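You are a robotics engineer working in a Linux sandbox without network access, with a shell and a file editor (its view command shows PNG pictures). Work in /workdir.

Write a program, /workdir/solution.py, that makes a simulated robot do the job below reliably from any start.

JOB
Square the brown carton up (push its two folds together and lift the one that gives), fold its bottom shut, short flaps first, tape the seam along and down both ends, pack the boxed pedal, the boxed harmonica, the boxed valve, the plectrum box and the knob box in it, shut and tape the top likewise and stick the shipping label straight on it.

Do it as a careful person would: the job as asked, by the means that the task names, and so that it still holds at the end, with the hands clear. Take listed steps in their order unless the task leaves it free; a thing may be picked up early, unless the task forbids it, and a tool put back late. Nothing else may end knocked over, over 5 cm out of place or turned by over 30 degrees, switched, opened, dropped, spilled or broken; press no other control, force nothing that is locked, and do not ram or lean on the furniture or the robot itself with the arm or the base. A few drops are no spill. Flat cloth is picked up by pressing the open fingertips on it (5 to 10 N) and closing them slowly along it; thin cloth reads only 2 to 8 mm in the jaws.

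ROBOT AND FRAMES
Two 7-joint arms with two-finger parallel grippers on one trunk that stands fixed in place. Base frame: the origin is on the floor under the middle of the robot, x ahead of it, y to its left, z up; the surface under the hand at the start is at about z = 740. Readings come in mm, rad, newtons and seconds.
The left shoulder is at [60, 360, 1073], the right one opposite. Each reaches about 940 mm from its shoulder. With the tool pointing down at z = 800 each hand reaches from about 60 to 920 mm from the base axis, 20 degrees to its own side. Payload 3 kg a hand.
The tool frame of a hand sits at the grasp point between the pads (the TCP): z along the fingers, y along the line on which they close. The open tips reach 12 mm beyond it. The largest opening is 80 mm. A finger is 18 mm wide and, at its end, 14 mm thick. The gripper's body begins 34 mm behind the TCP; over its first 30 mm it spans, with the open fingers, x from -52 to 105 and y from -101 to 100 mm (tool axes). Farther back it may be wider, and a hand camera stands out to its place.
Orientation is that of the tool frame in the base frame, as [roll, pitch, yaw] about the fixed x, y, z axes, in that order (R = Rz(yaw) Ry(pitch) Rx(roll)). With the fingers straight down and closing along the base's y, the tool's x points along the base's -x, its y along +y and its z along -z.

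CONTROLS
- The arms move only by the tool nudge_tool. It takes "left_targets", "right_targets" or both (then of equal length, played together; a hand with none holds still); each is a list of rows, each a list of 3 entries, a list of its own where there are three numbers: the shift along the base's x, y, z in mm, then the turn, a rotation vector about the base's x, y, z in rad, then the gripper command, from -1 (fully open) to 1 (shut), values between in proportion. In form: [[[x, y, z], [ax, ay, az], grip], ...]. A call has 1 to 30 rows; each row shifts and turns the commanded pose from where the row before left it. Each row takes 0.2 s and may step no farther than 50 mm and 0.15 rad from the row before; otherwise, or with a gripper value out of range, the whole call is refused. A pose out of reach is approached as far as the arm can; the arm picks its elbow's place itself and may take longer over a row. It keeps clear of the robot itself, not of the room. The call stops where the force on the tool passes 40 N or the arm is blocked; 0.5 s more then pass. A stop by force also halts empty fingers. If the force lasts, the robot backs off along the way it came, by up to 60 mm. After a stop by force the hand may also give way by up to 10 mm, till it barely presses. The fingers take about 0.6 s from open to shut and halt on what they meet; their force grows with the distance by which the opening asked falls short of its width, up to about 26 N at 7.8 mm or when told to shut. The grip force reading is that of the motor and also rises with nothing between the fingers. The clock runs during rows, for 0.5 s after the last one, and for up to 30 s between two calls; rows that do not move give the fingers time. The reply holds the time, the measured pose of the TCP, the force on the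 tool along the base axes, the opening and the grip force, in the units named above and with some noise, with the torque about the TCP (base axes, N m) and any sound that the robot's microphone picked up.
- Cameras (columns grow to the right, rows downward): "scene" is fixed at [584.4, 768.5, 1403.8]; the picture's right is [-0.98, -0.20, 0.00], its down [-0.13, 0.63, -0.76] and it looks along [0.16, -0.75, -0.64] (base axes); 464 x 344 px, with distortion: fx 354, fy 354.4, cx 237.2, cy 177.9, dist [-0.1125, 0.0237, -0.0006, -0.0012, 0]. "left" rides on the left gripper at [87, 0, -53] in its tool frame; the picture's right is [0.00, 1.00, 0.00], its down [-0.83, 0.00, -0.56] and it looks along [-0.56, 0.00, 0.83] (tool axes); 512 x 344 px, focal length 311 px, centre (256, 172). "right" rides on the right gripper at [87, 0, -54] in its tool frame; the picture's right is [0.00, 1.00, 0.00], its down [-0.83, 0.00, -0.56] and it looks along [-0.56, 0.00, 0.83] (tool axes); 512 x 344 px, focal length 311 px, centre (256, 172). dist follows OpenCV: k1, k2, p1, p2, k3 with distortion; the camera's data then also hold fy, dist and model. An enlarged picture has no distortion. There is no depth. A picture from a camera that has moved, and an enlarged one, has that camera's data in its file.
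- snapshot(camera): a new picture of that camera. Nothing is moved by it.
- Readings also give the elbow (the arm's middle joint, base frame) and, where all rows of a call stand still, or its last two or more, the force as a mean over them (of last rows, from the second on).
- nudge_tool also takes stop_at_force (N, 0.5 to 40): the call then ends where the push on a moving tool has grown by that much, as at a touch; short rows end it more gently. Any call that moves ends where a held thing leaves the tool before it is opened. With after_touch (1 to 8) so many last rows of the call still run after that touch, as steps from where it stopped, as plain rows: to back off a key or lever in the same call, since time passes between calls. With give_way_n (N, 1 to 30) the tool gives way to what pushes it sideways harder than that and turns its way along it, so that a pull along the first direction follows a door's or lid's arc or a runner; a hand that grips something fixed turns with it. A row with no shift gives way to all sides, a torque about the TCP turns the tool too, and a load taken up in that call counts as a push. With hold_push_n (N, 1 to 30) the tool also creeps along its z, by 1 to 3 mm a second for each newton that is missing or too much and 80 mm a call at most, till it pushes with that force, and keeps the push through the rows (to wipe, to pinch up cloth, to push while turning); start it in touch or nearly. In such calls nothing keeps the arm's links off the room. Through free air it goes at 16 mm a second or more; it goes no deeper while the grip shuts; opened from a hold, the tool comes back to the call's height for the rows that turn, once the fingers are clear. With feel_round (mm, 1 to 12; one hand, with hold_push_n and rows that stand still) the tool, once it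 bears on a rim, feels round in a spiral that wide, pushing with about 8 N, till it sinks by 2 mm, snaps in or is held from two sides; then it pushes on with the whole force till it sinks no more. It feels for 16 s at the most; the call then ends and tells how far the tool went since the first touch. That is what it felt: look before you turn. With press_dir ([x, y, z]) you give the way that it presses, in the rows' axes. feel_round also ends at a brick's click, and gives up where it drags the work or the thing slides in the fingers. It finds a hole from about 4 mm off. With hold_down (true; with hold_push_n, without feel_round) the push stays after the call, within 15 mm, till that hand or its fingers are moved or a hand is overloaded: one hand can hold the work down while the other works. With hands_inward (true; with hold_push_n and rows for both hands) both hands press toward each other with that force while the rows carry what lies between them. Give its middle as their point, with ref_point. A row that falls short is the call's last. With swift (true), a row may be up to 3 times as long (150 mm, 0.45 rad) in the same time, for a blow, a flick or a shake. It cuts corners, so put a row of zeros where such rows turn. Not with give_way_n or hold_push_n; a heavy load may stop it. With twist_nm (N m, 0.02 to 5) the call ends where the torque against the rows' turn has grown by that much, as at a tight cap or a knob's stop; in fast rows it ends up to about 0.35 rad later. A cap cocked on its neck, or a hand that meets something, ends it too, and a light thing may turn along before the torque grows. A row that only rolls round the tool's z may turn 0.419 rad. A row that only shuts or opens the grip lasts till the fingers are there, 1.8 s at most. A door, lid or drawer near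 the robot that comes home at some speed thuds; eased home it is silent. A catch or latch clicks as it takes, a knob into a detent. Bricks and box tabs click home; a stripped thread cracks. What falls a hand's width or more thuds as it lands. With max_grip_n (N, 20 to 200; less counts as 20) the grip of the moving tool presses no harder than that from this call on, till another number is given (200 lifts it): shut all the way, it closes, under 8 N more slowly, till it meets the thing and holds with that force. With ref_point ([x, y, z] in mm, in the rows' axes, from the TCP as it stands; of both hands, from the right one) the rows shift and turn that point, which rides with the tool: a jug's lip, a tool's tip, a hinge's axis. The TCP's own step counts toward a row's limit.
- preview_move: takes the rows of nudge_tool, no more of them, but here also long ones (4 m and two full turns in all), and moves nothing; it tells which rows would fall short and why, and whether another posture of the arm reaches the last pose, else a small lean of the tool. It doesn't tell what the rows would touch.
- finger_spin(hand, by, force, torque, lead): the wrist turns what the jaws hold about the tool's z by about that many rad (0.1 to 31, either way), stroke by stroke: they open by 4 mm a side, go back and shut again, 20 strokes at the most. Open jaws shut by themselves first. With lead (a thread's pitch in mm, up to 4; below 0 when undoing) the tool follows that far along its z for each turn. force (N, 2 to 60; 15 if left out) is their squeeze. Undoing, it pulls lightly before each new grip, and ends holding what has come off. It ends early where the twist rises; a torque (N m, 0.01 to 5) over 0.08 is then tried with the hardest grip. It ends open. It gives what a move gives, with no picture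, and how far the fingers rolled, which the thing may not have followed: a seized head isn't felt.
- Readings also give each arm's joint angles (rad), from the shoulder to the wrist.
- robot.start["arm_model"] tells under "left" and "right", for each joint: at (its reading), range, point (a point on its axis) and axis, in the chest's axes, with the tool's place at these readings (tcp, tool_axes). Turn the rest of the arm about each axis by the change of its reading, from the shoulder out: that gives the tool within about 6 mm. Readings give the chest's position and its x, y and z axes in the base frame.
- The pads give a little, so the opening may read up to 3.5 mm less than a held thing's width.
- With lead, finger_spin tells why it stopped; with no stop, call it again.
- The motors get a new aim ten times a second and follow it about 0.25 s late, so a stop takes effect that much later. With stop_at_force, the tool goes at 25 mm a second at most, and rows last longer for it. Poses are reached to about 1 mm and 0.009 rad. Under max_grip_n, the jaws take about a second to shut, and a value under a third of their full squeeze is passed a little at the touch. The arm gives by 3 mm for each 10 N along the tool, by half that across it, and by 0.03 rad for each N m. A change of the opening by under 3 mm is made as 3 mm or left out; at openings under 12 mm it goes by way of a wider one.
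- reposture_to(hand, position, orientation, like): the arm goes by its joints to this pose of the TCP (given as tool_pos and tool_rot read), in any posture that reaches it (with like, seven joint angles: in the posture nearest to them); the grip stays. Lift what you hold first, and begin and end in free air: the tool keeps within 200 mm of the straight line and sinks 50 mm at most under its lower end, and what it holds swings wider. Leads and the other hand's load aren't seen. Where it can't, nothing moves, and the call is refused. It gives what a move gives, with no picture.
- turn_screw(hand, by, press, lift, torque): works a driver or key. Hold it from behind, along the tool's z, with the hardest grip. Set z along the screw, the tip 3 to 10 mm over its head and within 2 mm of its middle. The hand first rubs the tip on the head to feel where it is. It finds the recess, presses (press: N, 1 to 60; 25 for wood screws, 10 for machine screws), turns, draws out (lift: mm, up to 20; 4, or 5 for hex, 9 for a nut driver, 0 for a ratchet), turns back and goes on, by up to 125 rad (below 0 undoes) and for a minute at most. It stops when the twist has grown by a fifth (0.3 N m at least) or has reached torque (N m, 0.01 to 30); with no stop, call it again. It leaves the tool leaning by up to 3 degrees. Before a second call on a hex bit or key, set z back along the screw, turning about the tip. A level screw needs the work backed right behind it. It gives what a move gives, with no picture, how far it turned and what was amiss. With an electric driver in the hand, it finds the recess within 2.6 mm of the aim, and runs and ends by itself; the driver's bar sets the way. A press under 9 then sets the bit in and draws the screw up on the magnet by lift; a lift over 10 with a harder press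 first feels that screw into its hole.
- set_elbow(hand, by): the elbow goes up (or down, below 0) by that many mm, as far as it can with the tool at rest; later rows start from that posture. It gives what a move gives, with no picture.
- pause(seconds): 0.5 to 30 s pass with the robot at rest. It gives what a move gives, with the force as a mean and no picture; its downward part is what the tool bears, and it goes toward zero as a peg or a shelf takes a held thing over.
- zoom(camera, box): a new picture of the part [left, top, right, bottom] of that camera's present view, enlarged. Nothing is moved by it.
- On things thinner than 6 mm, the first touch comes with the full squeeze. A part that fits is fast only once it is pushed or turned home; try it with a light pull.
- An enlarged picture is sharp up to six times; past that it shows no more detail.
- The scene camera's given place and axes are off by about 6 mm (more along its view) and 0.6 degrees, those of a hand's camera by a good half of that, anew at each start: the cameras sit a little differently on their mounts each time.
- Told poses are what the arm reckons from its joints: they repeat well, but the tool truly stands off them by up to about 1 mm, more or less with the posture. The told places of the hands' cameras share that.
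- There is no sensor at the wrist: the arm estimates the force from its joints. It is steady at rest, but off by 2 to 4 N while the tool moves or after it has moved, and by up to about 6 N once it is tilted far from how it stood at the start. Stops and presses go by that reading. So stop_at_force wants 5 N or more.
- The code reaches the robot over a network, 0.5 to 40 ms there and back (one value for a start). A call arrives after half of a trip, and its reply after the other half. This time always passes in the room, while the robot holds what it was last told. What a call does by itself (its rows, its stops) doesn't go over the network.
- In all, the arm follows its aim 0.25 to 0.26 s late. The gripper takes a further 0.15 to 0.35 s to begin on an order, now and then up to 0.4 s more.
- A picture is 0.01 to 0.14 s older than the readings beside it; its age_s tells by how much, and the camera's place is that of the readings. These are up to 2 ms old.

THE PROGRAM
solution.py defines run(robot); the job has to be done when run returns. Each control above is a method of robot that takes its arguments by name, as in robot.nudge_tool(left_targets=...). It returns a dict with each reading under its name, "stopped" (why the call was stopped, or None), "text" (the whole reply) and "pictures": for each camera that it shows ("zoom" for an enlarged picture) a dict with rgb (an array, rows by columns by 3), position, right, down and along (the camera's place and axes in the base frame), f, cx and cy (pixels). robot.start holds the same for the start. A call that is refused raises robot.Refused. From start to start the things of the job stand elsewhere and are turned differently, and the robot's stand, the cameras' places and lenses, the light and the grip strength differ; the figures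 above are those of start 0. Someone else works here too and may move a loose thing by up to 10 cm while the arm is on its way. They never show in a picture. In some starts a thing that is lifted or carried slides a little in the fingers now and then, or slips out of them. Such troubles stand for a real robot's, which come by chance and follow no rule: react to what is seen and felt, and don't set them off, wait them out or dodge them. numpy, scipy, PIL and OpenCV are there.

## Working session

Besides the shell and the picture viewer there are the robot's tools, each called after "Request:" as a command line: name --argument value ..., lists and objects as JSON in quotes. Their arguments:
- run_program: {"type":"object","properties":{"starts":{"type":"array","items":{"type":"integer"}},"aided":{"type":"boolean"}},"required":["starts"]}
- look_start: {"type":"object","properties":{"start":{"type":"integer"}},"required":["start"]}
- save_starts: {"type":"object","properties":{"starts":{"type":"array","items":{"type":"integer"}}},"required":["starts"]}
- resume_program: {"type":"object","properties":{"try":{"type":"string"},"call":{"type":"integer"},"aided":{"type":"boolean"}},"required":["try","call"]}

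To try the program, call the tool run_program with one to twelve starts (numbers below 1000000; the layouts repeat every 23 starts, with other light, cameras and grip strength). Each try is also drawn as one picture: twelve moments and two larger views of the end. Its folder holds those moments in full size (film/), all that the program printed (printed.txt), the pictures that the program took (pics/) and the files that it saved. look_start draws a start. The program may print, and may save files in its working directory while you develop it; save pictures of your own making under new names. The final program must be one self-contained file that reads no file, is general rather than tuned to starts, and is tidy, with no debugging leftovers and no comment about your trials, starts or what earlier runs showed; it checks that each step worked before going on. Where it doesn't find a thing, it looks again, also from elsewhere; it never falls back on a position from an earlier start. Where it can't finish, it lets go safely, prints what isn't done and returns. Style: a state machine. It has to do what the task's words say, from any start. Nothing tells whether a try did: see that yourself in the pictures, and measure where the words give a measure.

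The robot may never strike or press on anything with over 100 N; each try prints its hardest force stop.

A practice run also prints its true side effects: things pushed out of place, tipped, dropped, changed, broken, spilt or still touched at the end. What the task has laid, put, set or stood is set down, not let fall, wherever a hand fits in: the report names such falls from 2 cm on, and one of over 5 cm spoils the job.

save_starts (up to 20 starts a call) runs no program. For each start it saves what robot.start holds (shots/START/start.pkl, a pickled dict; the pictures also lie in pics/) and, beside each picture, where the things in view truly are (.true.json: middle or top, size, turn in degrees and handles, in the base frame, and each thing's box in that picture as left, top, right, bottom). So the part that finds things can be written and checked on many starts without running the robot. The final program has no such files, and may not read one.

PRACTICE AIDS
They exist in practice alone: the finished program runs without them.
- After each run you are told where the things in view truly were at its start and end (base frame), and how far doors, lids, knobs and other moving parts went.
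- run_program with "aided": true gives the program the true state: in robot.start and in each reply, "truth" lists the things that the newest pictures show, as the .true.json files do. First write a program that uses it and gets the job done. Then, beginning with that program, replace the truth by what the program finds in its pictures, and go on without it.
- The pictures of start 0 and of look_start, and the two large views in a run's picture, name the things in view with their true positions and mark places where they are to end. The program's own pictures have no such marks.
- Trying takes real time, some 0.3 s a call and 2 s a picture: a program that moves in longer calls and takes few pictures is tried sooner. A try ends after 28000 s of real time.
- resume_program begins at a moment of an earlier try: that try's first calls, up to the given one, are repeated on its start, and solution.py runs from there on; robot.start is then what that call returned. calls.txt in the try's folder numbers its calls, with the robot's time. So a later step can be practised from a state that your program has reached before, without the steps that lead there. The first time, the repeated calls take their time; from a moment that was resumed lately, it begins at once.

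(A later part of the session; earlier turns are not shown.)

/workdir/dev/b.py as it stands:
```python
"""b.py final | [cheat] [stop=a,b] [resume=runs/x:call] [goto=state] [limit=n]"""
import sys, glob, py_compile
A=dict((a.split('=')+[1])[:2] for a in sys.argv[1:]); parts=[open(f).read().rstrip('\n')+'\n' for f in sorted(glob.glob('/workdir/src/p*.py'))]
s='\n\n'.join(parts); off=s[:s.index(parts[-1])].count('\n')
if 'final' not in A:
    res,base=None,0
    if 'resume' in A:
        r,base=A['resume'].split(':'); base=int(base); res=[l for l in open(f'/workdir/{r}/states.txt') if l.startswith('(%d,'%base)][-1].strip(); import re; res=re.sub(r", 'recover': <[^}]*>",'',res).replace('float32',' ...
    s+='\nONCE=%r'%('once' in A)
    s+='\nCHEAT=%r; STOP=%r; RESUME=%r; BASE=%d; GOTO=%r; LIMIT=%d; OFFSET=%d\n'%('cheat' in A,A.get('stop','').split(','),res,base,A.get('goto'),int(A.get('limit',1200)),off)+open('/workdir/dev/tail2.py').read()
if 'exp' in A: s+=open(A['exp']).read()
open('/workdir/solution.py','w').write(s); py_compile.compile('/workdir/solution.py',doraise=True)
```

```bash
cd /workdir && sleep 3; cat tmp/dry19.txt; python3 dev/b.py final && python3 -m pyflakes solution.py; awk 'length>126' solution.py | wc -l; wc -l solution.py; grep -n "truth\|pickle\|open(\|imwrite\|\.save(" solution.py; cp -r src src_086; cp solution.py solution_086.py; diff solution_078.py solution.py
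```

```text
== 19 edge 560 calls 451 pics 100 t 1136 rep 10 flat [715.  32.   0.] align align -3,10 -17,10 15,10 -2,-12 -2,33 
    overbend overbend:299 l [540.  66. 796.] err 0/0 SW 412 j7 0.00
    overbend overbend:304 left-table 2
    tape tape:652 hands 17 wrist/body
    tape tape:661 r [396.  23. 917.] err 0/0 SW 314 j5 0.02
    take_label take_label:965 right-Rbench 19
0
2026 solution.py
276a277,280
>     def spreading(self):
>         """The force that pushes the left hand away from the right one."""
>         return (self.force("left") - self.force("right")) / 2
> 
794c798
<             if support > 0.55:
---
>             if support > 0.7:
1077c1081
< def label_grip(tip, forward, pitch):
---
> def label_grip(tip, forward, pitch, slew):
1082c1086
<     axes = frame(forward * cosd(pitch) - Z * sind(pitch), x=np.cross(forward, Z)) @ rot(Y, 20)
---
>     axes = frame(forward * cosd(pitch) - Z * sind(pitch), x=np.cross(forward, Z)) @ rot(Y, slew)
1101a1106
>         self.slew = None                    # of the fingers on the label
1257c1262
<             return {"left": spot(118 - squeeze, 0, 15),
---
>             return {"left": spot(118 - squeeze, 0, 12.5),
1267c1272,1275
<         arms.go(lifting(2, 14), step=2.5)
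---
>         loose = arms.spreading()
>         arms.go({"left": spot(125, 0, 12.5)}, lifting(2, 14), step=2.5)
>         if (arms.spreading() - loose) @ turn @ Y < 16:
>             raise Setback("the folds are not between the fingers")
1281a1290,1291
>         if carton.skew > 77:
>             return self.align
1328c1338
<         loose = arms.force("left") - arms.force("right")
---
>         loose = arms.spreading()
1330c1340
<         if (arms.force("left") - arms.force("right") - loose) @ first @ Y < 6:
---
>         if (arms.spreading() - loose) @ first @ Y < 3:
1953a1964,1968
>         """Pinch the label's free end, and peel it off the feeder."""
>         def closing(opening):
>             """The hand backs away as it shuts, so that the end can swing up without sliding along the lower pad."""
>             return replace(at_bend.backed(math.sqrt(38 ** 2 - min(opening / 2, 27) ** 2) - 12), opening=opening)
> 
1958,1963c1973,1979
<         forward = rot(Z, self.label[2]) @ X
<         grip = label_grip(vec(*self.label[:2], LABEL_LEVEL + 14) - 33 * forward, forward, 45)
<         arms.move("right", replace(grip, opening=66).moved(90 * Z - 50 * forward), grip.moved(-50 * forward))
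<         arms.move("right", grip, step=10)
<         arms.grip("right", 0)
<         arms.move("right", *(grip.moved(up * Z - back * forward) for up, back in ((20, 5), (60, 10), (130, 20))), step=6)
---
>         forward, self.slew = rot(Z, self.label[2]) @ X, np.interp(self.label[2], (0, 18), (20, 36))
>         at_bend = label_grip(vec(*self.label[:2], LABEL_LEVEL) - 19 * forward, forward, 45, self.slew)
>         arms.move("right", closing(66).moved(90 * Z - 50 * forward), closing(66).moved(-50 * forward))
>         arms.move("right", closing(66), step=10)
>         arms.move("right", *map(closing, (54, 48, 42, 36, 28, 18, 0)), step=1.2, wait=5)
>         peeling = (closing(0).moved(up * Z - back * forward) for up, back in ((20, 5), (60, 10), (126, 16)))
>         arms.move("right", *peeling, step=6)
1969c1985
<         """Lay the label down from its far end on, press it, and draw the fingers off its near end."""
---
>         """Lay the label down from its far end on, and shear its glue off the finger by pushing on with open jaws."""
1973c1989,1991
<             return label_grip(carton.point(near + 4.5, LABEL_ASIDE, up + 1.75), -carton.near, pitch)
---
>             steeper = (self.slew - 20) / 4      # keeps the gripper's body off the carton's edge
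>             left = LABEL_ASIDE + 26 * sind(self.slew)       # the slewed hand has backed off the label's middle line
>             return label_grip(carton.point(near + 4.5, left, up + 1.75), -carton.near, pitch + steeper, self.slew)
1981,1984c1999,2002
<         arms.move("right", laying(27, 16, 59), laying(25, 8, 59), step=2, stop_at_force=12)
<         arms.pause(1)
<         arms.move("right", replace(laying(27, 19, 59), opening=14), wait=4)
<         arms.move("right", laying(55, 38, 55), step=4)
---
>         arms.move("right", laying(27, 16, 59), laying(26.5, 13, 59), step=2, stop_at_force=12)
>         arms.grip("right", arms.pose("right").opening + 14)
>         arms.move("right", laying(22, 8, 61), step=1.5, stop_at_force=15)
>         arms.move("right", laying(30, 19, 59), laying(55, 38, 55), step=3.5)
python3.13: No module named pyflakes
```

Request:
run_program --starts '[112,113,114,115,116,117,118,119,120,121,122]'

```text
start 112: the program ran to its end; ended at 1540 s after 715 calls; force stops 0; side effects: none; picture: runs/086_start112/film.png
truly, at the start (base frame, mm): brown carton middle [696.0, 12.0, 742.0], turned -91.0 degrees; boxed pedal middle [846.0, 236.0, 764.0], turned -91.0 degrees; brown carton inside top [652.0, 12.0, 818.0], turned -91.0 degrees; boxed harmonica middle [766.0, 237.0, 757.0], turned -91.0 degrees; boxed valve middle [696.0, 238.0, 759.0], turned -91.0 degrees; plectrum box middle [626.0, 281.0, 756.0], turned -91.0 degrees; knob box middle [625.0, 197.0, 758.0], turned -91.0 degrees; shipping label middle [664.0, -522.0, 815.0], turned -76.0 degrees; brown carton back bottom flap middle [606.0, -137.0, 751.0], turned to 0.0 degrees (shut 90.0, open 0.0); brown carton back wall middle [695.0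, -138.0, 751.0], turned to 178.0 degrees (shut 90.0, open 0.0); brown carton front bottom flap middle [607.0, 13.0, 742.0], turned to 0.0 degrees (shut 90.0, open 0.0); brown carton left bottom flap middle [612.0, 48.0, 748.0], turned to 0.0 degrees (shut 90.0, open 0.0); brown carton left wall middle [697.0, 47.0, 748.0], turned to 2.0 degrees (shut 90.0, open 0.0); brown carton back top flap middle [784.0, -139.0, 751.0], turned to 0.0 degrees (shut 90.0, open 0.0); kitchen scale tare button middle [794.0, 545.0, 899.0], slid to -0.0 (shut 0.0, open 2.0); red tape gun middle [729.0, -326.0, 769.0], turned -8.0 degrees
truly, at the end (base frame, mm): brown carton middle [650.0, -100.0, 792.0], turned 173.0 degrees; shipping label middle [662.0, 11.0, 845.0], turned -97.0 degrees; kitchen scale tare button middle [794.0, 545.0, 899.0], slid to -0.0 (shut 0.0, open 2.0); label feeder middle [690.0, -515.0, 777.0], turned -76.0 degrees; red tape gun middle [735.0, -326.0, 769.0], turned -8.0 degrees; goods board middle [736.0, 238.0, 744.0], turned -91.0 degrees
truly, parts that move: brown carton back bottom flap turns from 90 (shut) to 0 (open) degrees: 0 at the start, -93.5 to 90.4 on the way, 90 at the end; brown carton back wall turns from 90 (shut) to 0 (open) degrees: 178 at the start, 45 to 178 on the way, 88.1 at the end; brown carton front bottom flap turns from 90 (shut) to 0 (open) degrees: 0 at the start, -93 to 90.4 on the way, 90 at the end; brown carton left bottom flap turns from 90 (shut) to 0 (open) degrees: 0 at the start, -0.4 to 151.8 on the way, 89.7 at the end; brown carton left wall turns from 90 (shut) to 0 (open) degrees: 2 at the start, 2 to 135 on the way, 91.9 at the end; brown carton back top flap turns from 90 (shut) to 0 (open) degrees: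 0 at the start, -92.8 to 90.3 on the way, 90.2 at the end; kitchen scale tare button slides from 0 (shut) to 2 (open) mm: -0 at the start, -0 to -0 on the way, -0 at the end; brown carton left top flap turns from 90 (shut) to 0 (open) degrees: 0 at the start, -70.5 to 145.6 on the way, 89.9 at the end
pick: the boxed harmonica has been moved
The carton is packed, taped and labelled.

start 113: the program ran to its end; ended at 1541 s after 705 calls; force stops 0; side effects: none; picture: runs/086_start113/film.png
truly, at the start (base frame, mm): brown carton middle [691.0, -43.0, 742.0], turned -76.0 degrees; boxed pedal middle [842.0, 182.0, 764.0], turned -90.0 degrees; brown carton inside top [647.0, -54.0, 818.0], turned -76.0 degrees; boxed harmonica middle [762.0, 182.0, 757.0], turned -90.0 degrees; boxed valve middle [692.0, 183.0, 759.0], turned -90.0 degrees; plectrum box middle [622.0, 226.0, 756.0], turned -90.0 degrees; knob box middle [621.0, 142.0, 758.0], turned -90.0 degrees; shipping label middle [752.0, -567.0, 815.0], turned -77.0 degrees; goods board middle [732.0, 183.0, 744.0], turned -90.0 degrees; brown carton back bottom flap middle [640.0, -210.0, 751.0], turned to 0.0 degrees (shut 90.0, open 0.0); kitchen scale tare button middle [794.0, 495.0, 899.0], slid to -0.0 (shut 0.0, open 2.0); brown carton back wall middle [727.0, -188.0, 751.0], turned to 178.0 degrees (shut 90.0, open 0.0); red tape gun middle [727.0, -390.0, 769.0], turned -6.0 degrees; brown carton front bottom flap middle [604.0, -64.0, 742.0], turned to 0.0 degrees (shut 90.0, open 0.0); brown carton back top flap middle [813.0, -167.0, 751.0], turned to 0.0 degrees (shut 90.0, open 0.0); brown carton left wall middle [682.0, -9.0, 748.0], turned to 2.0 degrees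 (shut 90.0, open 0.0)
truly, at the end (base frame, mm): brown carton middle [654.0, -150.0, 792.0], turned 176.0 degrees; shipping label middle [661.0, -35.0, 845.0], turned -94.0 degrees; kitchen scale tare button middle [794.0, 495.0, 899.0], slid to -0.0 (shut 0.0, open 2.0); cress seedling middle [500.0, -770.0, 913.0], turned 80.0 degrees; red tape gun middle [732.0, -392.0, 769.0], turned -6.0 degrees; brown carton front top flap middle [657.0, -112.0, 843.0], turned to 90.3 degrees (shut 90.0, open 0.0); brown carton right top flap middle [588.0, -68.0, 838.0], turned to 91.9 degrees (shut 90.0, open 0.0); label feeder middle [776.0, -561.0, 777.0], turned -77.0 degrees; kitchen scale middle [880.0, 550.0, 889.0], turned -90.0 degrees
truly, parts that move: brown carton back bottom flap turns from 90 (shut) to 0 (open) degrees: 0 at the start, -93.4 to 90.3 on the way, 90 at the end; kitchen scale tare button slides from 0 (shut) to 2 (open) mm: -0 at the start, -0 to -0 on the way, -0 at the end; brown carton back wall turns from 90 (shut) to 0 (open) degrees: 178 at the start, 45 to 178 on the way, 89.1 at the end; brown carton front bottom flap turns from 90 (shut) to 0 (open) degrees: 0 at the start, -93.7 to 90.3 on the way, 90 at the end; brown carton back top flap turns from 90 (shut) to 0 (open) degrees: 0 at the start, -93 to 90.4 on the way, 90.2 at the end; brown carton left wall turns from 90 (shut) to 0 (open) degrees: 2 at the start, 2 to 135 on the way, 90.9 at the end; brown carton left bottom flap turns from 90 (shut) to 0 (open) degrees: 0 at the start, -0.2 to 150.2 on the way, 89.7 at the end; brown carton left top flap turns from 90 (shut) to 0 (open) degrees: 0 at the start, -71 to 140.4 on the way, 90 at the end
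The carton is packed, taped and labelled.

start 114: the program ran to its end; ended at 1584 s after 733 calls; force stops 0; side effects: none; picture: runs/086_start114/film.png
truly, at the start (base frame, mm): brown carton middle [667.0, 78.0, 742.0], turned -86.0 degrees; boxed pedal middle [823.0, 297.0, 764.0], turned -90.0 degrees; brown carton inside top [623.0, 75.0, 818.0], turned -86.0 degrees; boxed harmonica middle [743.0, 297.0, 757.0], turned -90.0 degrees; boxed valve middle [673.0, 297.0, 759.0], turned -90.0 degrees; plectrum box middle [603.0, 339.0, 756.0], turned -90.0 degrees; knob box middle [604.0, 255.0, 758.0], turned -90.0 degrees; shipping label middle [695.0, -448.0, 815.0], turned -95.0 degrees; brown carton back bottom flap middle [588.0, -77.0, 751.0], turned to 0.0 degrees (shut 90.0, open 0.0); brown carton back wall middle [676.0, -72.0, 751.0], turned to 178.0 degrees (shut 90.0, open 0.0); red tape gun middle [702.0, -284.0, 769.0], turned -1.0 degrees; brown carton back top flap middle [765.0, -66.0, 751.0], turned to 0.0 degrees (shut 90.0, open 0.0); brown carton front bottom flap middle [578.0, 73.0, 742.0], turned to 0.0 degrees (shut 90.0, open 0.0); brown carton left bottom flap middle [580.0, 108.0, 748.0], turned to 0.0 degrees (shut 90.0, open 0.0); label feeder middle [721.0, -451.0, 777.0], turned -95.0 degrees
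truly, at the end (base frame, mm): brown carton middle [655.0, -94.0, 792.0], turned 174.0 degrees; shipping label middle [668.0, 21.0, 845.0], turned -96.0 degrees; cress seedling middle [500.0, -670.0, 913.0], turned 80.0 degrees; label feeder middle [720.0, -451.0, 777.0], turned -96.0 degrees; kitchen scale tare button middle [794.0, 595.0, 899.0], slid to -0.0 (shut 0.0, open 2.0); red tape gun middle [686.0, -280.0, 769.0], turned -1.0 degrees; goods board middle [713.0, 297.0, 744.0], turned -90.0 degrees
truly, parts that move: brown carton back bottom flap turns from 90 (shut) to 0 (open) degrees: 0 at the start, -94.4 to 90.4 on the way, 90 at the end; brown carton back wall turns from 90 (shut) to 0 (open) degrees: 178 at the start, 45 to 178 on the way, 88.3 at the end; brown carton back top flap turns from 90 (shut) to 0 (open) degrees: 0 at the start, -93.6 to 90.4 on the way, 90.2 at the end; brown carton front bottom flap turns from 90 (shut) to 0 (open) degrees: 0 at the start, -93.1 to 90.4 on the way, 90 at the end; brown carton left bottom flap turns from 90 (shut) to 0 (open) degrees: 0 at the start, 0 to 152.3 on the way, 89.7 at the end; kitchen scale tare button slides from 0 (shut) to 2 (open) mm: -0 at the start, -0 to -0 on the way, -0 at the end; brown carton left wall turns from 90 (shut) to 0 (open) degrees: 2 at the start, 2 to 135 on the way, 91.7 at the end; brown carton front top flap turns from 90 (shut) to 0 (open) degrees: 0 at the start, -94 to 90.4 on the way, 90.2 at the end
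pick: the boxed harmonica has been moved
The carton is packed, taped and labelled.

start 115: the program ran to its end; ended at 1557 s after 718 calls; force stops 0; side effects: none; picture: runs/086_start115/film.png
truly, at the start (base frame, mm): brown carton middle [740.0, 44.0, 742.0], turned -88.0 degrees; boxed pedal middle [875.0, 295.0, 764.0], turned -90.0 degrees; brown carton inside top [695.0, 42.0, 818.0], turned -88.0 degrees; boxed harmonica middle [795.0, 295.0, 757.0], turned -90.0 degrees; boxed valve middle [725.0, 295.0, 759.0], turned -90.0 degrees; plectrum box middle [655.0, 337.0, 756.0], turned -90.0 degrees; knob box middle [655.0, 253.0, 758.0], turned -90.0 degrees; shipping label middle [774.0, -450.0, 815.0], turned -90.0 degrees; brown carton back bottom flap middle [657.0, -109.0, 751.0], turned to 0.0 degrees (shut 90.0, open 0.0); goods board middle [765.0, 295.0, 744.0], turned -90.0 degrees; brown carton back wall middle [745.0, -106.0, 751.0], turned to 178.0 degrees (shut 90.0, open 0.0); brown carton left bottom flap middle [654.0, 76.0, 748.0], turned to 0.0 degrees (shut 90.0, open 0.0); brown carton front bottom flap middle [651.0, 40.0, 742.0], turned to 0.0 degrees (shut 90.0, open 0.0); brown carton back top flap middle [834.0, -103.0, 751.0], turned to 0.0 degrees (shut 90.0, open 0.0); brown carton left wall middle [739.0, 79.0, 748.0], turned to 2.0 degrees (shut 90.0, open 0.0); red tape gun middle [770.0, -290.0, 769.0], turned 0.0 degrees
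truly, at the end (base frame, mm): brown carton middle [653.0, -92.0, 792.0], turned 174.0 degrees; shipping label middle [667.0, 19.0, 845.0], turned -96.0 degrees; cress seedling middle [550.0, -670.0, 913.0], turned 80.0 degrees; moisture meter middle [219.0, -668.0, 873.0], turned 170.0 degrees; label feeder middle [799.0, -450.0, 777.0], turned -90.0 degrees; red tape gun middle [762.0, -285.0, 769.0], turned -1.0 degrees; goods board middle [765.0, 295.0, 744.0], turned -90.0 degrees
truly, parts that move: brown carton back bottom flap turns from 90 (shut) to 0 (open) degrees: 0 at the start, -93.4 to 90.4 on the way, 90 at the end; brown carton back wall turns from 90 (shut) to 0 (open) degrees: 178 at the start, 45 to 178 on the way, 88.3 at the end; brown carton left bottom flap turns from 90 (shut) to 0 (open) degrees: 0 at the start, 0 to 152 on the way, 89.7 at the end; brown carton front bottom flap turns from 90 (shut) to 0 (open) degrees: 0 at the start, -93.5 to 90.4 on the way, 90 at the end; brown carton back top flap turns from 90 (shut) to 0 (open) degrees: 0 at the start, -93.4 to 90.4 on the way, 90.2 at the end; brown carton left wall turns from 90 (shut) to 0 (open) degrees: 2 at the start, 2 to 135 on the way, 91.7 at the end; brown carton front top flap turns from 90 (shut) to 0 (open) degrees: 0 at the start, -92.8 to 90.4 on the way, 90.2 at the end; brown carton left top flap turns from 90 (shut) to 0 (open) degrees: 0 at the start, -69.5 to 142.8 on the way, 89.9 at the end
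The carton is packed, taped and labelled.

start 116: the program ran to its end; ended at 1542 s after 710 calls; force stops 0; side effects: none; picture: runs/086_start116/film.png
truly, at the start (base frame, mm): brown carton middle [715.0, 24.0, 742.0], turned -79.0 degrees; boxed pedal middle [586.0, 286.0, 764.0], turned 84.0 degrees; brown carton inside top [671.0, 15.0, 818.0], turned -79.0 degrees; boxed harmonica middle [666.0, 279.0, 757.0], turned 84.0 degrees; boxed valve middle [736.0, 272.0, 759.0], turned 84.0 degrees; plectrum box middle [801.0, 223.0, 756.0], turned 84.0 degrees; knob box middle [809.0, 307.0, 758.0], turned 84.0 degrees; shipping label middle [743.0, -506.0, 815.0], turned -74.0 degrees; brown carton back bottom flap middle [655.0, -140.0, 751.0], turned to 0.0 degrees (shut 90.0, open 0.0); red tape gun middle [701.0, -331.0, 769.0], turned 0.0 degrees; brown carton back wall middle [742.0, -124.0, 751.0], turned to 178.0 degrees (shut 90.0, open 0.0); brown carton front bottom flap middle [627.0, 7.0, 742.0], turned to 0.0 degrees (shut 90.0, open 0.0); brown carton back top flap middle [829.0, -108.0, 751.0], turned to 0.0 degrees (shut 90.0, open 0.0); brown carton left bottom flap middle [625.0, 43.0, 748.0], turned to 0.0 degrees (shut 90.0, open 0.0); label feeder middle [767.0, -498.0, 777.0], turned -74.0 degrees; brown carton left wall middle [708.0, 58.0, 748.0], turned to 2.0 degrees (shut 90.0, open 0.0)
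truly, at the end (base frame, mm): brown carton middle [656.0, -106.0, 792.0], turned 174.0 degrees; shipping label middle [669.0, 4.0, 845.0], turned -96.0 degrees; cress seedling middle [500.0, -720.0, 913.0], turned 80.0 degrees; kitchen scale tare button middle [794.0, 545.0, 899.0], slid to -0.0 (shut 0.0, open 2.0); red tape gun middle [707.0, -329.0, 769.0], turned -1.0 degrees; label feeder middle [767.0, -498.0, 777.0], turned -74.0 degrees; goods board middle [696.0, 276.0, 744.0], turned 84.0 degrees
truly, parts that move: brown carton back bottom flap turns from 90 (shut) to 0 (open) degrees: 0 at the start, -94 to 90.3 on the way, 90 at the end; brown carton back wall turns from 90 (shut) to 0 (open) degrees: 178 at the start, 45 to 178 on the way, 88.2 at the end; brown carton front bottom flap turns from 90 (shut) to 0 (open) degrees: 0 at the start, -93.2 to 90.3 on the way, 90 at the end; brown carton back top flap turns from 90 (shut) to 0 (open) degrees: 0 at the start, -92.7 to 90.3 on the way, 90.2 at the end; brown carton left bottom flap turns from 90 (shut) to 0 (open) degrees: 0 at the start, 0 to 151 on the way, 89.7 at the end; brown carton left wall turns from 90 (shut) to 0 (open) degrees: 2 at the start, 2 to 135 on the way, 91.8 at the end; kitchen scale tare button slides from 0 (shut) to 2 (open) mm: -0 at the start, -0 to -0 on the way, -0 at the end; brown carton front top flap turns from 90 (shut) to 0 (open) degrees: 0 at the start, -94 to 90.3 on the way, 90.2 at the end
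The carton is packed, taped and labelled.

start 117: the program ran to its end; ended at 1563 s after 723 calls; force stops 0; side effects: none; picture: runs/086_start117/film.png
truly, at the start (base frame, mm): brown carton middle [693.0, 17.0, 742.0], turned -94.0 degrees; boxed pedal middle [816.0, 240.0, 764.0], turned -92.0 degrees; brown carton inside top [648.0, 20.0, 818.0], turned -94.0 degrees; boxed harmonica middle [736.0, 242.0, 757.0], turned -92.0 degrees; boxed valve middle [666.0, 244.0, 759.0], turned -92.0 degrees; plectrum box middle [597.0, 288.0, 756.0], turned -92.0 degrees; knob box middle [595.0, 204.0, 758.0], turned -92.0 degrees; shipping label middle [707.0, -494.0, 815.0], turned -104.0 degrees; brown carton back bottom flap middle [593.0, -126.0, 751.0], turned to 0.0 degrees (shut 90.0, open 0.0); brown carton back wall middle [681.0, -132.0, 751.0], turned to 178.0 degrees (shut 90.0, open 0.0); goods board middle [706.0, 243.0, 744.0], turned -92.0 degrees; brown carton left bottom flap middle [610.0, 58.0, 748.0], turned to 0.0 degrees (shut 90.0, open 0.0); red tape gun middle [685.0, -330.0, 769.0], turned 3.0 degrees; brown carton front bottom flap middle [604.0, 24.0, 742.0], turned to 0.0 degrees (shut 90.0, open 0.0); brown carton back top flap middle [770.0, -139.0, 751.0], turned to 0.0 degrees (shut 90.0, open 0.0); brown carton left wall middle [695.0, 52.0, 748.0], turned to 2.0 degrees (shut 90.0, open 0.0)
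truly, at the end (base frame, mm): brown carton middle [652.0, -103.0, 792.0], turned 175.0 degrees; shipping label middle [663.0, 14.0, 845.0], turned -96.0 degrees; red tape gun middle [666.0, -328.0, 769.0], turned 4.0 degrees; label feeder middle [731.0, -499.0, 777.0], turned -105.0 degrees; goods board middle [706.0, 243.0, 744.0], turned -92.0 degrees
truly, parts that move: brown carton back bottom flap turns from 90 (shut) to 0 (open) degrees: 0 at the start, -93.5 to 90.3 on the way, 90 at the end; brown carton back wall turns from 90 (shut) to 0 (open) degrees: 178 at the start, 45 to 178 on the way, 88.7 at the end; brown carton left bottom flap turns from 90 (shut) to 0 (open) degrees: 0 at the start, -0.1 to 150.8 on the way, 89.7 at the end; brown carton front bottom flap turns from 90 (shut) to 0 (open) degrees: 0 at the start, -93.4 to 90.3 on the way, 90 at the end; brown carton back top flap turns from 90 (shut) to 0 (open) degrees: 0 at the start, -93.8 to 90.4 on the way, 90.2 at the end; brown carton left wall turns from 90 (shut) to 0 (open) degrees: 2 at the start, 2 to 135 on the way, 91.3 at the end; brown carton left top flap turns from 90 (shut) to 0 (open) degrees: 0 at the start, -69.9 to 141.4 on the way, 89.9 at the end; brown carton front top flap turns from 90 (shut) to 0 (open) degrees: 0 at the start, -93.8 to 90.4 on the way, 90.2 at the end
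The carton is packed, taped and labelled.

start 118: the program ran to its end; ended at 1601 s after 745 calls; force stops 0; side effects: none; picture: runs/086_start118/film.png
truly, at the start (base frame, mm): brown carton middle [696.0, 43.0, 742.0], turned -82.0 degrees; boxed pedal middle [825.0, 295.0, 764.0], turned -90.0 degrees; brown carton inside top [652.0, 37.0, 818.0], turned -82.0 degrees; boxed harmonica middle [745.0, 295.0, 757.0], turned -90.0 degrees; boxed valve middle [675.0, 295.0, 759.0], turned -90.0 degrees; plectrum box middle [605.0, 337.0, 756.0], turned -90.0 degrees; knob box middle [605.0, 253.0, 758.0], turned -90.0 degrees; shipping label middle [688.0, -439.0, 815.0], turned -102.0 degrees; brown carton back bottom flap middle [630.0, -118.0, 751.0], turned to 0.0 degrees (shut 90.0, open 0.0); brown carton back wall middle [718.0, -105.0, 751.0], turned to 178.0 degrees (shut 90.0, open 0.0); brown carton front bottom flap middle [608.0, 30.0, 742.0], turned to 0.0 degrees (shut 90.0, open 0.0); red tape gun middle [713.0, -282.0, 769.0], turned -2.0 degrees; brown carton back top flap middle [806.0, -92.0, 751.0], turned to 0.0 degrees (shut 90.0, open 0.0); goods board middle [715.0, 295.0, 744.0], turned -90.0 degrees; brown carton left bottom flap middle [607.0, 66.0, 748.0], turned to 0.0 degrees (shut 90.0, open 0.0); brown carton left wall middle [691.0, 78.0, 748.0], turned to 2.0 degrees (shut 90.0, open 0.0)
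truly, at the end (base frame, mm): brown carton middle [647.0, -92.0, 792.0], turned 173.0 degrees; shipping label middle [664.0, 22.0, 845.0], turned -96.0 degrees; cress seedling middle [500.0, -670.0, 913.0], turned 80.0 degrees; label feeder middle [713.0, -445.0, 777.0], turned -102.0 degrees; red tape gun middle [683.0, -268.0, 769.0], turned -1.0 degrees; goods board middle [715.0, 295.0, 744.0], turned -90.0 degrees; heated propagator warmth selector middle [700.0, -771.0, 894.0], turned to 0.0 degrees (shut 0.0, open 150.0)
truly, parts that move: brown carton back bottom flap turns from 90 (shut) to 0 (open) degrees: 0 at the start, -93.8 to 90.4 on the way, 90 at the end; brown carton back wall turns from 90 (shut) to 0 (open) degrees: 178 at the start, 45 to 178 on the way, 88.6 at the end; brown carton front bottom flap turns from 90 (shut) to 0 (open) degrees: 0 at the start, -93.9 to 90.4 on the way, 90 at the end; brown carton back top flap turns from 90 (shut) to 0 (open) degrees: 0 at the start, -93 to 90.4 on the way, 90.2 at the end; brown carton left bottom flap turns from 90 (shut) to 0 (open) degrees: 0 at the start, 0 to 151.6 on the way, 89.7 at the end; brown carton left wall turns from 90 (shut) to 0 (open) degrees: 2 at the start, 2 to 135 on the way, 91.4 at the end; heated propagator warmth selector turns from 0 (shut) to 150 (open) degrees: 0 at the start, 0 to 0 on the way, 0 at the end; brown carton left top flap turns from 90 (shut) to 0 (open) degrees: 0 at the start, -70.3 to 142.7 on the way, 89.9 at the end
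The carton is packed, taped and labelled.

start 119: the program ran to its end; ended at 1631 s after 752 calls; force stops 0; side effects: none; picture: runs/086_start119/film.png
truly, at the start (base frame, mm): brown carton middle [722.0, 151.0, 742.0], turned -97.0 degrees; boxed pedal middle [809.0, 396.0, 764.0], turned -88.0 degrees; brown carton inside top [678.0, 157.0, 818.0], turned -97.0 degrees; boxed harmonica middle [729.0, 393.0, 757.0], turned -88.0 degrees; boxed valve middle [659.0, 391.0, 759.0], turned -88.0 degrees; plectrum box middle [588.0, 430.0, 756.0], turned -88.0 degrees; knob box middle [591.0, 346.0, 758.0], turned -88.0 degrees; shipping label middle [667.0, -343.0, 815.0], turned -102.0 degrees; brown carton back bottom flap middle [616.0, 14.0, 751.0], turned to 0.0 degrees (shut 90.0, open 0.0); brown carton back wall middle [704.0, 3.0, 751.0], turned to 178.0 degrees (shut 90.0, open 0.0); red tape gun middle [715.0, -184.0, 769.0], turned -6.0 degrees; brown carton back top flap middle [792.0, -8.0, 751.0], turned to 0.0 degrees (shut 90.0, open 0.0); brown carton front bottom flap middle [634.0, 162.0, 742.0], turned to 0.0 degrees (shut 90.0, open 0.0); brown carton left bottom flap middle [642.0, 197.0, 748.0], turned to 0.0 degrees (shut 90.0, open 0.0); goods board middle [699.0, 392.0, 744.0], turned -88.0 degrees; brown carton left wall middle [727.0, 186.0, 748.0], turned to 2.0 degrees (shut 90.0, open 0.0)
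truly, at the end (base frame, mm): brown carton middle [651.0, -44.0, 792.0], turned 173.0 degrees; shipping label middle [667.0, 67.0, 845.0], turned -96.0 degrees; cress seedling middle [500.0, -570.0, 913.0], turned 80.0 degrees; moisture meter middle [169.0, -568.0, 873.0], turned 170.0 degrees; label feeder middle [693.0, -348.0, 777.0], turned -102.0 degrees; heated propagator warmth selector middle [700.0, -671.0, 894.0], turned to 0.0 degrees (shut 0.0, open 150.0); goods board middle [699.0, 392.0, 744.0], turned -88.0 degrees; kitchen scale tare button middle [794.0, 695.0, 899.0], slid to -0.0 (shut 0.0, open 2.0); heated propagator middle [620.0, -810.0, 1069.0], turned 180.0 degrees
truly, parts that move: brown carton back bottom flap turns from 90 (shut) to 0 (open) degrees: 0 at the start, -93.5 to 90.4 on the way, 90 at the end; brown carton back wall turns from 90 (shut) to 0 (open) degrees: 178 at the start, 45 to 178 on the way, 88.6 at the end; brown carton back top flap turns from 90 (shut) to 0 (open) degrees: 0 at the start, -93.9 to 90.4 on the way, 90.3 at the end; brown carton front bottom flap turns from 90 (shut) to 0 (open) degrees: 0 at the start, -94.7 to 90.4 on the way, 90 at the end; brown carton left bottom flap turns from 90 (shut) to 0 (open) degrees: 0 at the start, -0.2 to 152.2 on the way, 89.7 at the end; brown carton left wall turns from 90 (shut) to 0 (open) degrees: 2 at the start, 2 to 135 on the way, 91.4 at the end; kitchen scale tare button slides from 0 (shut) to 2 (open) mm: -0 at the start, -0 to -0 on the way, -0 at the end; brown carton front top flap turns from 90 (shut) to 0 (open) degrees: 0 at the start, -93.3 to 90.4 on the way, 90.2 at the end
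pick: the knob box has been moved
The carton is packed, taped and labelled.

start 120: the program ran to its end; ended at 1540 s after 707 calls; force stops 0; side effects: none; picture: runs/086_start120/film.png
truly, at the start (base frame, mm): brown carton middle [732.0, 76.0, 742.0], turned -89.0 degrees; boxed pedal middle [836.0, 298.0, 764.0], turned -88.0 degrees; brown carton inside top [688.0, 75.0, 818.0], turned -89.0 degrees; boxed harmonica middle [756.0, 296.0, 757.0], turned -88.0 degrees; boxed valve middle [686.0, 294.0, 759.0], turned -88.0 degrees; plectrum box middle [615.0, 334.0, 756.0], turned -88.0 degrees; knob box middle [618.0, 250.0, 758.0], turned -88.0 degrees; shipping label middle [743.0, -442.0, 815.0], turned -109.0 degrees; brown carton back bottom flap middle [646.0, -75.0, 751.0], turned to 0.0 degrees (shut 90.0, open 0.0); red tape gun middle [683.0, -280.0, 769.0], turned 0.0 degrees; brown carton back wall middle [735.0, -74.0, 751.0], turned to 178.0 degrees (shut 90.0, open 0.0); brown carton left bottom flap middle [647.0, 110.0, 748.0], turned to 0.0 degrees (shut 90.0, open 0.0); goods board middle [726.0, 295.0, 744.0], turned -88.0 degrees; brown carton back top flap middle [824.0, -72.0, 751.0], turned to 0.0 degrees (shut 90.0, open 0.0); brown carton front bottom flap middle [644.0, 75.0, 742.0], turned to 0.0 degrees (shut 90.0, open 0.0); brown carton left wall middle [732.0, 111.0, 748.0], turned to 2.0 degrees (shut 90.0, open 0.0)
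truly, at the end (base frame, mm): brown carton middle [659.0, -96.0, 792.0], turned 175.0 degrees; shipping label middle [672.0, 19.0, 845.0], turned -96.0 degrees; cress seedling middle [500.0, -670.0, 913.0], turned 80.0 degrees; kitchen scale tare button middle [794.0, 595.0, 899.0], slid to -0.0 (shut 0.0, open 2.0); red tape gun middle [689.0, -278.0, 769.0], turned 1.0 degrees; label feeder middle [768.0, -451.0, 777.0], turned -109.0 degrees; goods board middle [726.0, 295.0, 744.0], turned -88.0 degrees; heated propagator warmth selector middle [700.0, -771.0, 894.0], turned to 0.0 degrees (shut 0.0, open 150.0)
truly, parts that move: brown carton back bottom flap turns from 90 (shut) to 0 (open) degrees: 0 at the start, -94.2 to 90.4 on the way, 90 at the end; brown carton back wall turns from 90 (shut) to 0 (open) degrees: 178 at the start, 45 to 178 on the way, 88.8 at the end; brown carton left bottom flap turns from 90 (shut) to 0 (open) degrees: 0 at the start, -0.4 to 149.1 on the way, 89.7 at the end; brown carton back top flap turns from 90 (shut) to 0 (open) degrees: 0 at the start, -92.9 to 90.4 on the way, 90.2 at the end; brown carton front bottom flap turns from 90 (shut) to 0 (open) degrees: 0 at the start, -94 to 90.3 on the way, 90 at the end; brown carton left wall turns from 90 (shut) to 0 (open) degrees: 2 at the start, 2 to 135 on the way, 91.2 at the end; kitchen scale tare button slides from 0 (shut) to 2 (open) mm: -0 at the start, -0 to -0 on the way, -0 at the end; brown carton front top flap turns from 90 (shut) to 0 (open) degrees: 0 at the start, -93.3 to 90.4 on the way, 90.2 at the end
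The carton is packed, taped and labelled.

start 121: the program ran to its end; ended at 1515 s after 690 calls; force stops 0; side effects: none; picture: runs/086_start121/film.png
truly, at the start (base frame, mm): brown carton middle [669.0, 11.0, 742.0], turned -89.0 degrees; boxed pedal middle [645.0, 253.0, 764.0], turned 89.0 degrees; brown carton inside top [624.0, 10.0, 818.0], turned -89.0 degrees; boxed harmonica middle [725.0, 251.0, 757.0], turned 89.0 degrees; boxed valve middle [795.0, 249.0, 759.0], turned 89.0 degrees; plectrum box middle [864.0, 205.0, 756.0], turned 89.0 degrees; knob box middle [866.0, 289.0, 758.0], turned 89.0 degrees; shipping label middle [779.0, -499.0, 815.0], turned -107.0 degrees; brown carton back bottom flap middle [584.0, -141.0, 751.0], turned to 0.0 degrees (shut 90.0, open 0.0); red tape gun middle [682.0, -344.0, 769.0], turned 2.0 degrees; brown carton back wall middle [672.0, -138.0, 751.0], turned to 178.0 degrees (shut 90.0, open 0.0); brown carton back top flap middle [761.0, -136.0, 751.0], turned to 0.0 degrees (shut 90.0, open 0.0); brown carton left bottom flap middle [583.0, 44.0, 748.0], turned to 0.0 degrees (shut 90.0, open 0.0); goods board middle [755.0, 250.0, 744.0], turned 89.0 degrees; brown carton left wall middle [668.0, 46.0, 748.0], turned to 2.0 degrees (shut 90.0, open 0.0); brown carton front bottom flap middle [580.0, 9.0, 742.0], turned to 0.0 degrees (shut 90.0, open 0.0)
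truly, at the end (base frame, mm): brown carton middle [648.0, -101.0, 792.0], turned 173.0 degrees; shipping label middle [672.0, 13.0, 845.0], turned -96.0 degrees; cress seedling middle [500.0, -720.0, 913.0], turned 80.0 degrees; red tape gun middle [686.0, -345.0, 769.0], turned 2.0 degrees; label feeder middle [804.0, -507.0, 777.0], turned -107.0 degrees
truly, parts that move: brown carton back bottom flap turns from 90 (shut) to 0 (open) degrees: 0 at the start, -94.3 to 90.4 on the way, 90 at the end; brown carton back wall turns from 90 (shut) to 0 (open) degrees: 178 at the start, 45 to 178 on the way, 88.8 at the end; brown carton back top flap turns from 90 (shut) to 0 (open) degrees: 0 at the start, -92.6 to 90.4 on the way, 90.2 at the end; brown carton left bottom flap turns from 90 (shut) to 0 (open) degrees: 0 at the start, -0.2 to 151.6 on the way, 89.7 at the end; brown carton left wall turns from 90 (shut) to 0 (open) degrees: 2 at the start, 2 to 135 on the way, 91.2 at the end; brown carton front bottom flap turns from 90 (shut) to 0 (open) degrees: 0 at the start, -94.1 to 90.4 on the way, 90 at the end; kitchen scale tare button slides from 0 (shut) to 2 (open) mm: -0 at the start, -0 to -0 on the way, -0 at the end; brown carton left top flap turns from 90 (shut) to 0 (open) degrees: 0 at the start, -68.8 to 142.3 on the way, 89.9 at the end
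The carton is packed, taped and labelled.

start 122: the program ran to its end; ended at 1557 s after 722 calls; force stops 0; side effects: none; picture: runs/086_start122/film.png
truly, at the start (base frame, mm): brown carton middle [693.0, 1.0, 742.0], turned -73.0 degrees; boxed pedal middle [836.0, 237.0, 764.0], turned -94.0 degrees; brown carton inside top [650.0, -12.0, 818.0], turned -73.0 degrees; boxed harmonica middle [756.0, 242.0, 757.0], turned -94.0 degrees; boxed valve middle [686.0, 247.0, 759.0], turned -94.0 degrees; plectrum box middle [619.0, 293.0, 756.0], turned -94.0 degrees; knob box middle [614.0, 209.0, 758.0], turned -94.0 degrees; shipping label middle [719.0, -514.0, 815.0], turned -81.0 degrees; brown carton back bottom flap middle [653.0, -169.0, 751.0], turned to 0.0 degrees (shut 90.0, open 0.0); red tape gun middle [691.0, -341.0, 769.0], turned 8.0 degrees; brown carton back wall middle [737.0, -142.0, 751.0], turned to 178.0 degrees (shut 90.0, open 0.0); brown carton front bottom flap middle [608.0, -26.0, 742.0], turned to 0.0 degrees (shut 90.0, open 0.0); goods board middle [726.0, 244.0, 744.0], turned -94.0 degrees; brown carton left bottom flap middle [601.0, 9.0, 748.0], turned to 0.0 degrees (shut 90.0, open 0.0); brown carton back top flap middle [822.0, -116.0, 751.0], turned to 0.0 degrees (shut 90.0, open 0.0); brown carton left wall middle [682.0, 34.0, 748.0], turned to 2.0 degrees (shut 90.0, open 0.0)
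truly, at the end (base frame, mm): brown carton middle [656.0, -104.0, 792.0], turned 175.0 degrees; shipping label middle [666.0, 10.0, 845.0], turned -95.0 degrees; cress seedling middle [500.0, -720.0, 913.0], turned 80.0 degrees; kitchen scale tare button middle [794.0, 545.0, 899.0], slid to -0.0 (shut 0.0, open 2.0); red tape gun middle [690.0, -335.0, 769.0], turned 9.0 degrees; label feeder middle [745.0, -509.0, 777.0], turned -81.0 degrees; goods board middle [726.0, 244.0, 744.0], turned -94.0 degrees
truly, parts that move: brown carton back bottom flap turns from 90 (shut) to 0 (open) degrees: 0 at the start, -93.4 to 90.4 on the way, 90 at the end; brown carton back wall turns from 90 (shut) to 0 (open) degrees: 178 at the start, 45 to 178 on the way, 88.6 at the end; brown carton front bottom flap turns from 90 (shut) to 0 (open) degrees: 0 at the start, -94 to 90.3 on the way, 90 at the end; brown carton left bottom flap turns from 90 (shut) to 0 (open) degrees: 0 at the start, 0 to 149.3 on the way, 89.7 at the end; brown carton back top flap turns from 90 (shut) to 0 (open) degrees: 0 at the start, -93.5 to 90.4 on the way, 90.2 at the end; brown carton left wall turns from 90 (shut) to 0 (open) degrees: 2 at the start, 2 to 135 on the way, 91.4 at the end; kitchen scale tare button slides from 0 (shut) to 2 (open) mm: -0 at the start, -0 to -0 on the way, -0 at the end; brown carton left top flap turns from 90 (shut) to 0 (open) degrees: 0 at the start, -69.9 to 141.6 on the way, 89.9 at the end
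The carton is packed, taped and labelled.
```

```bash
cd /workdir && ls runs/086_start112 runs/086_start112/film | head -40; for i in $(seq 112 122); do echo "== $i: $(cat runs/086_start$i/printed.txt | tr '\n' '|')"; done; ls runs/086_start112/pics | tail -8; cat dev/mont.py
```

```text
runs/086_start112:
calls.txt
film
film.png
pics
printed.txt
solution.py

runs/086_start112/film:
00_0s.png
01_37s.png
02_89s.png
03_138s.png
04_236s.png
05_339s.png
06_549s.png
07_764s.png
08_941s.png
09_1100s.png
10_1372s.png
11_1540s.png
== 112: pick: the boxed harmonica has been moved|The carton is packed, taped and labelled.|
== 113: The carton is packed, taped and labelled.|
== 114: pick: the boxed harmonica has been moved|The carton is packed, taped and labelled.|
== 115: The carton is packed, taped and labelled.|
== 116: The carton is packed, taped and labelled.|
== 117: The carton is packed, taped and labelled.|
== 118: The carton is packed, taped and labelled.|
== 119: pick: the knob box has been moved|The carton is packed, taped and labelled.|
== 120: The carton is packed, taped and labelled.|
== 121: The carton is packed, taped and labelled.|
== 122: The carton is packed, taped and labelled.|
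732_right.json
732_right.png
738_right.json
738_right.png
752_left.json
752_left.png
775_left.json
775_left.png
import sys,cv2,numpy as np
# mont.py out cols scale files...
out,cols,sc=sys.argv[1],int(sys.argv[2]),float(sys.argv[3]); ims=[cv2.imread(f) for f in sys.argv[4:]]
names=[f.split('/')[-1] for f in sys.argv[4:]]
W=int(512*sc);H=int(344*sc)
T=[]
for im,n in zip(ims,names):
    k=min(W/im.shape[1],H/im.shape[0]); im=cv2.resize(im,None,fx=k,fy=k,interpolation=cv2.INTER_CUBIC if k>1 else cv2.INTER_AREA)
    t=np.zeros((H,W,3),np.uint8); t[:im.shape[0],:im.shape[1]]=im[:H,:W]; cv2.putText(t,n[:-4],(3,12),0,0.45,(0,255,255),1); T.append(t)
while len(T)%cols: T.append(np.zeros((H,W,3),np.uint8))
cv2.imwrite(out,np.vstack([np.hstack(T[i:i+cols]) for i in range(0,len(T),cols)]))
```

View /workdir/runs/086_start112/film.png

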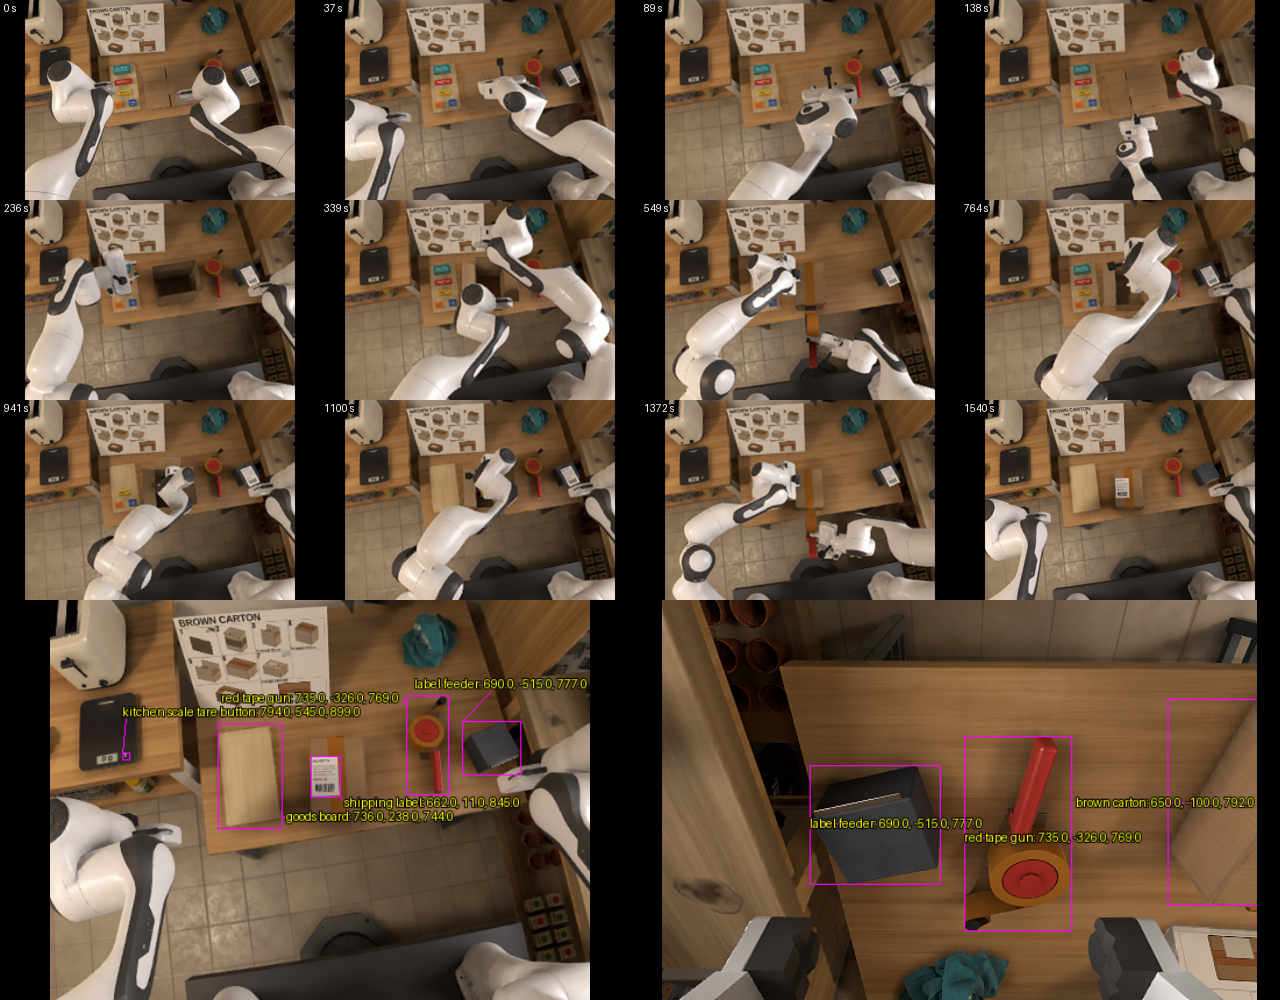

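```bash
cd /workdir && mkdir -p tmp/e && rm -f tmp/e/* && for i in $(seq 112 122); do cp runs/086_start$i/pics/$(ls runs/086_start$i/pics | grep left.png | sort -n | tail -1) tmp/e/a$i.png; python3 - <<E
import cv2,glob
f=sorted(glob.glob('runs/086_start$i/film/11_*'))[0]; im=cv2.imread(f); h,w=im.shape[:2]
cv2.imwrite('tmp/e/b$i.png', im[int(h*.2):int(h*.7), int(w*.22):int(w*.92)])
E
done; python3 dev/mont.py tmp/m1.png 3 1.0 tmp/e/a*.png; python3 dev/mont.py tmp/m2.png 3 1.0 tmp/e/b*.png
```

```text
(no output)
```

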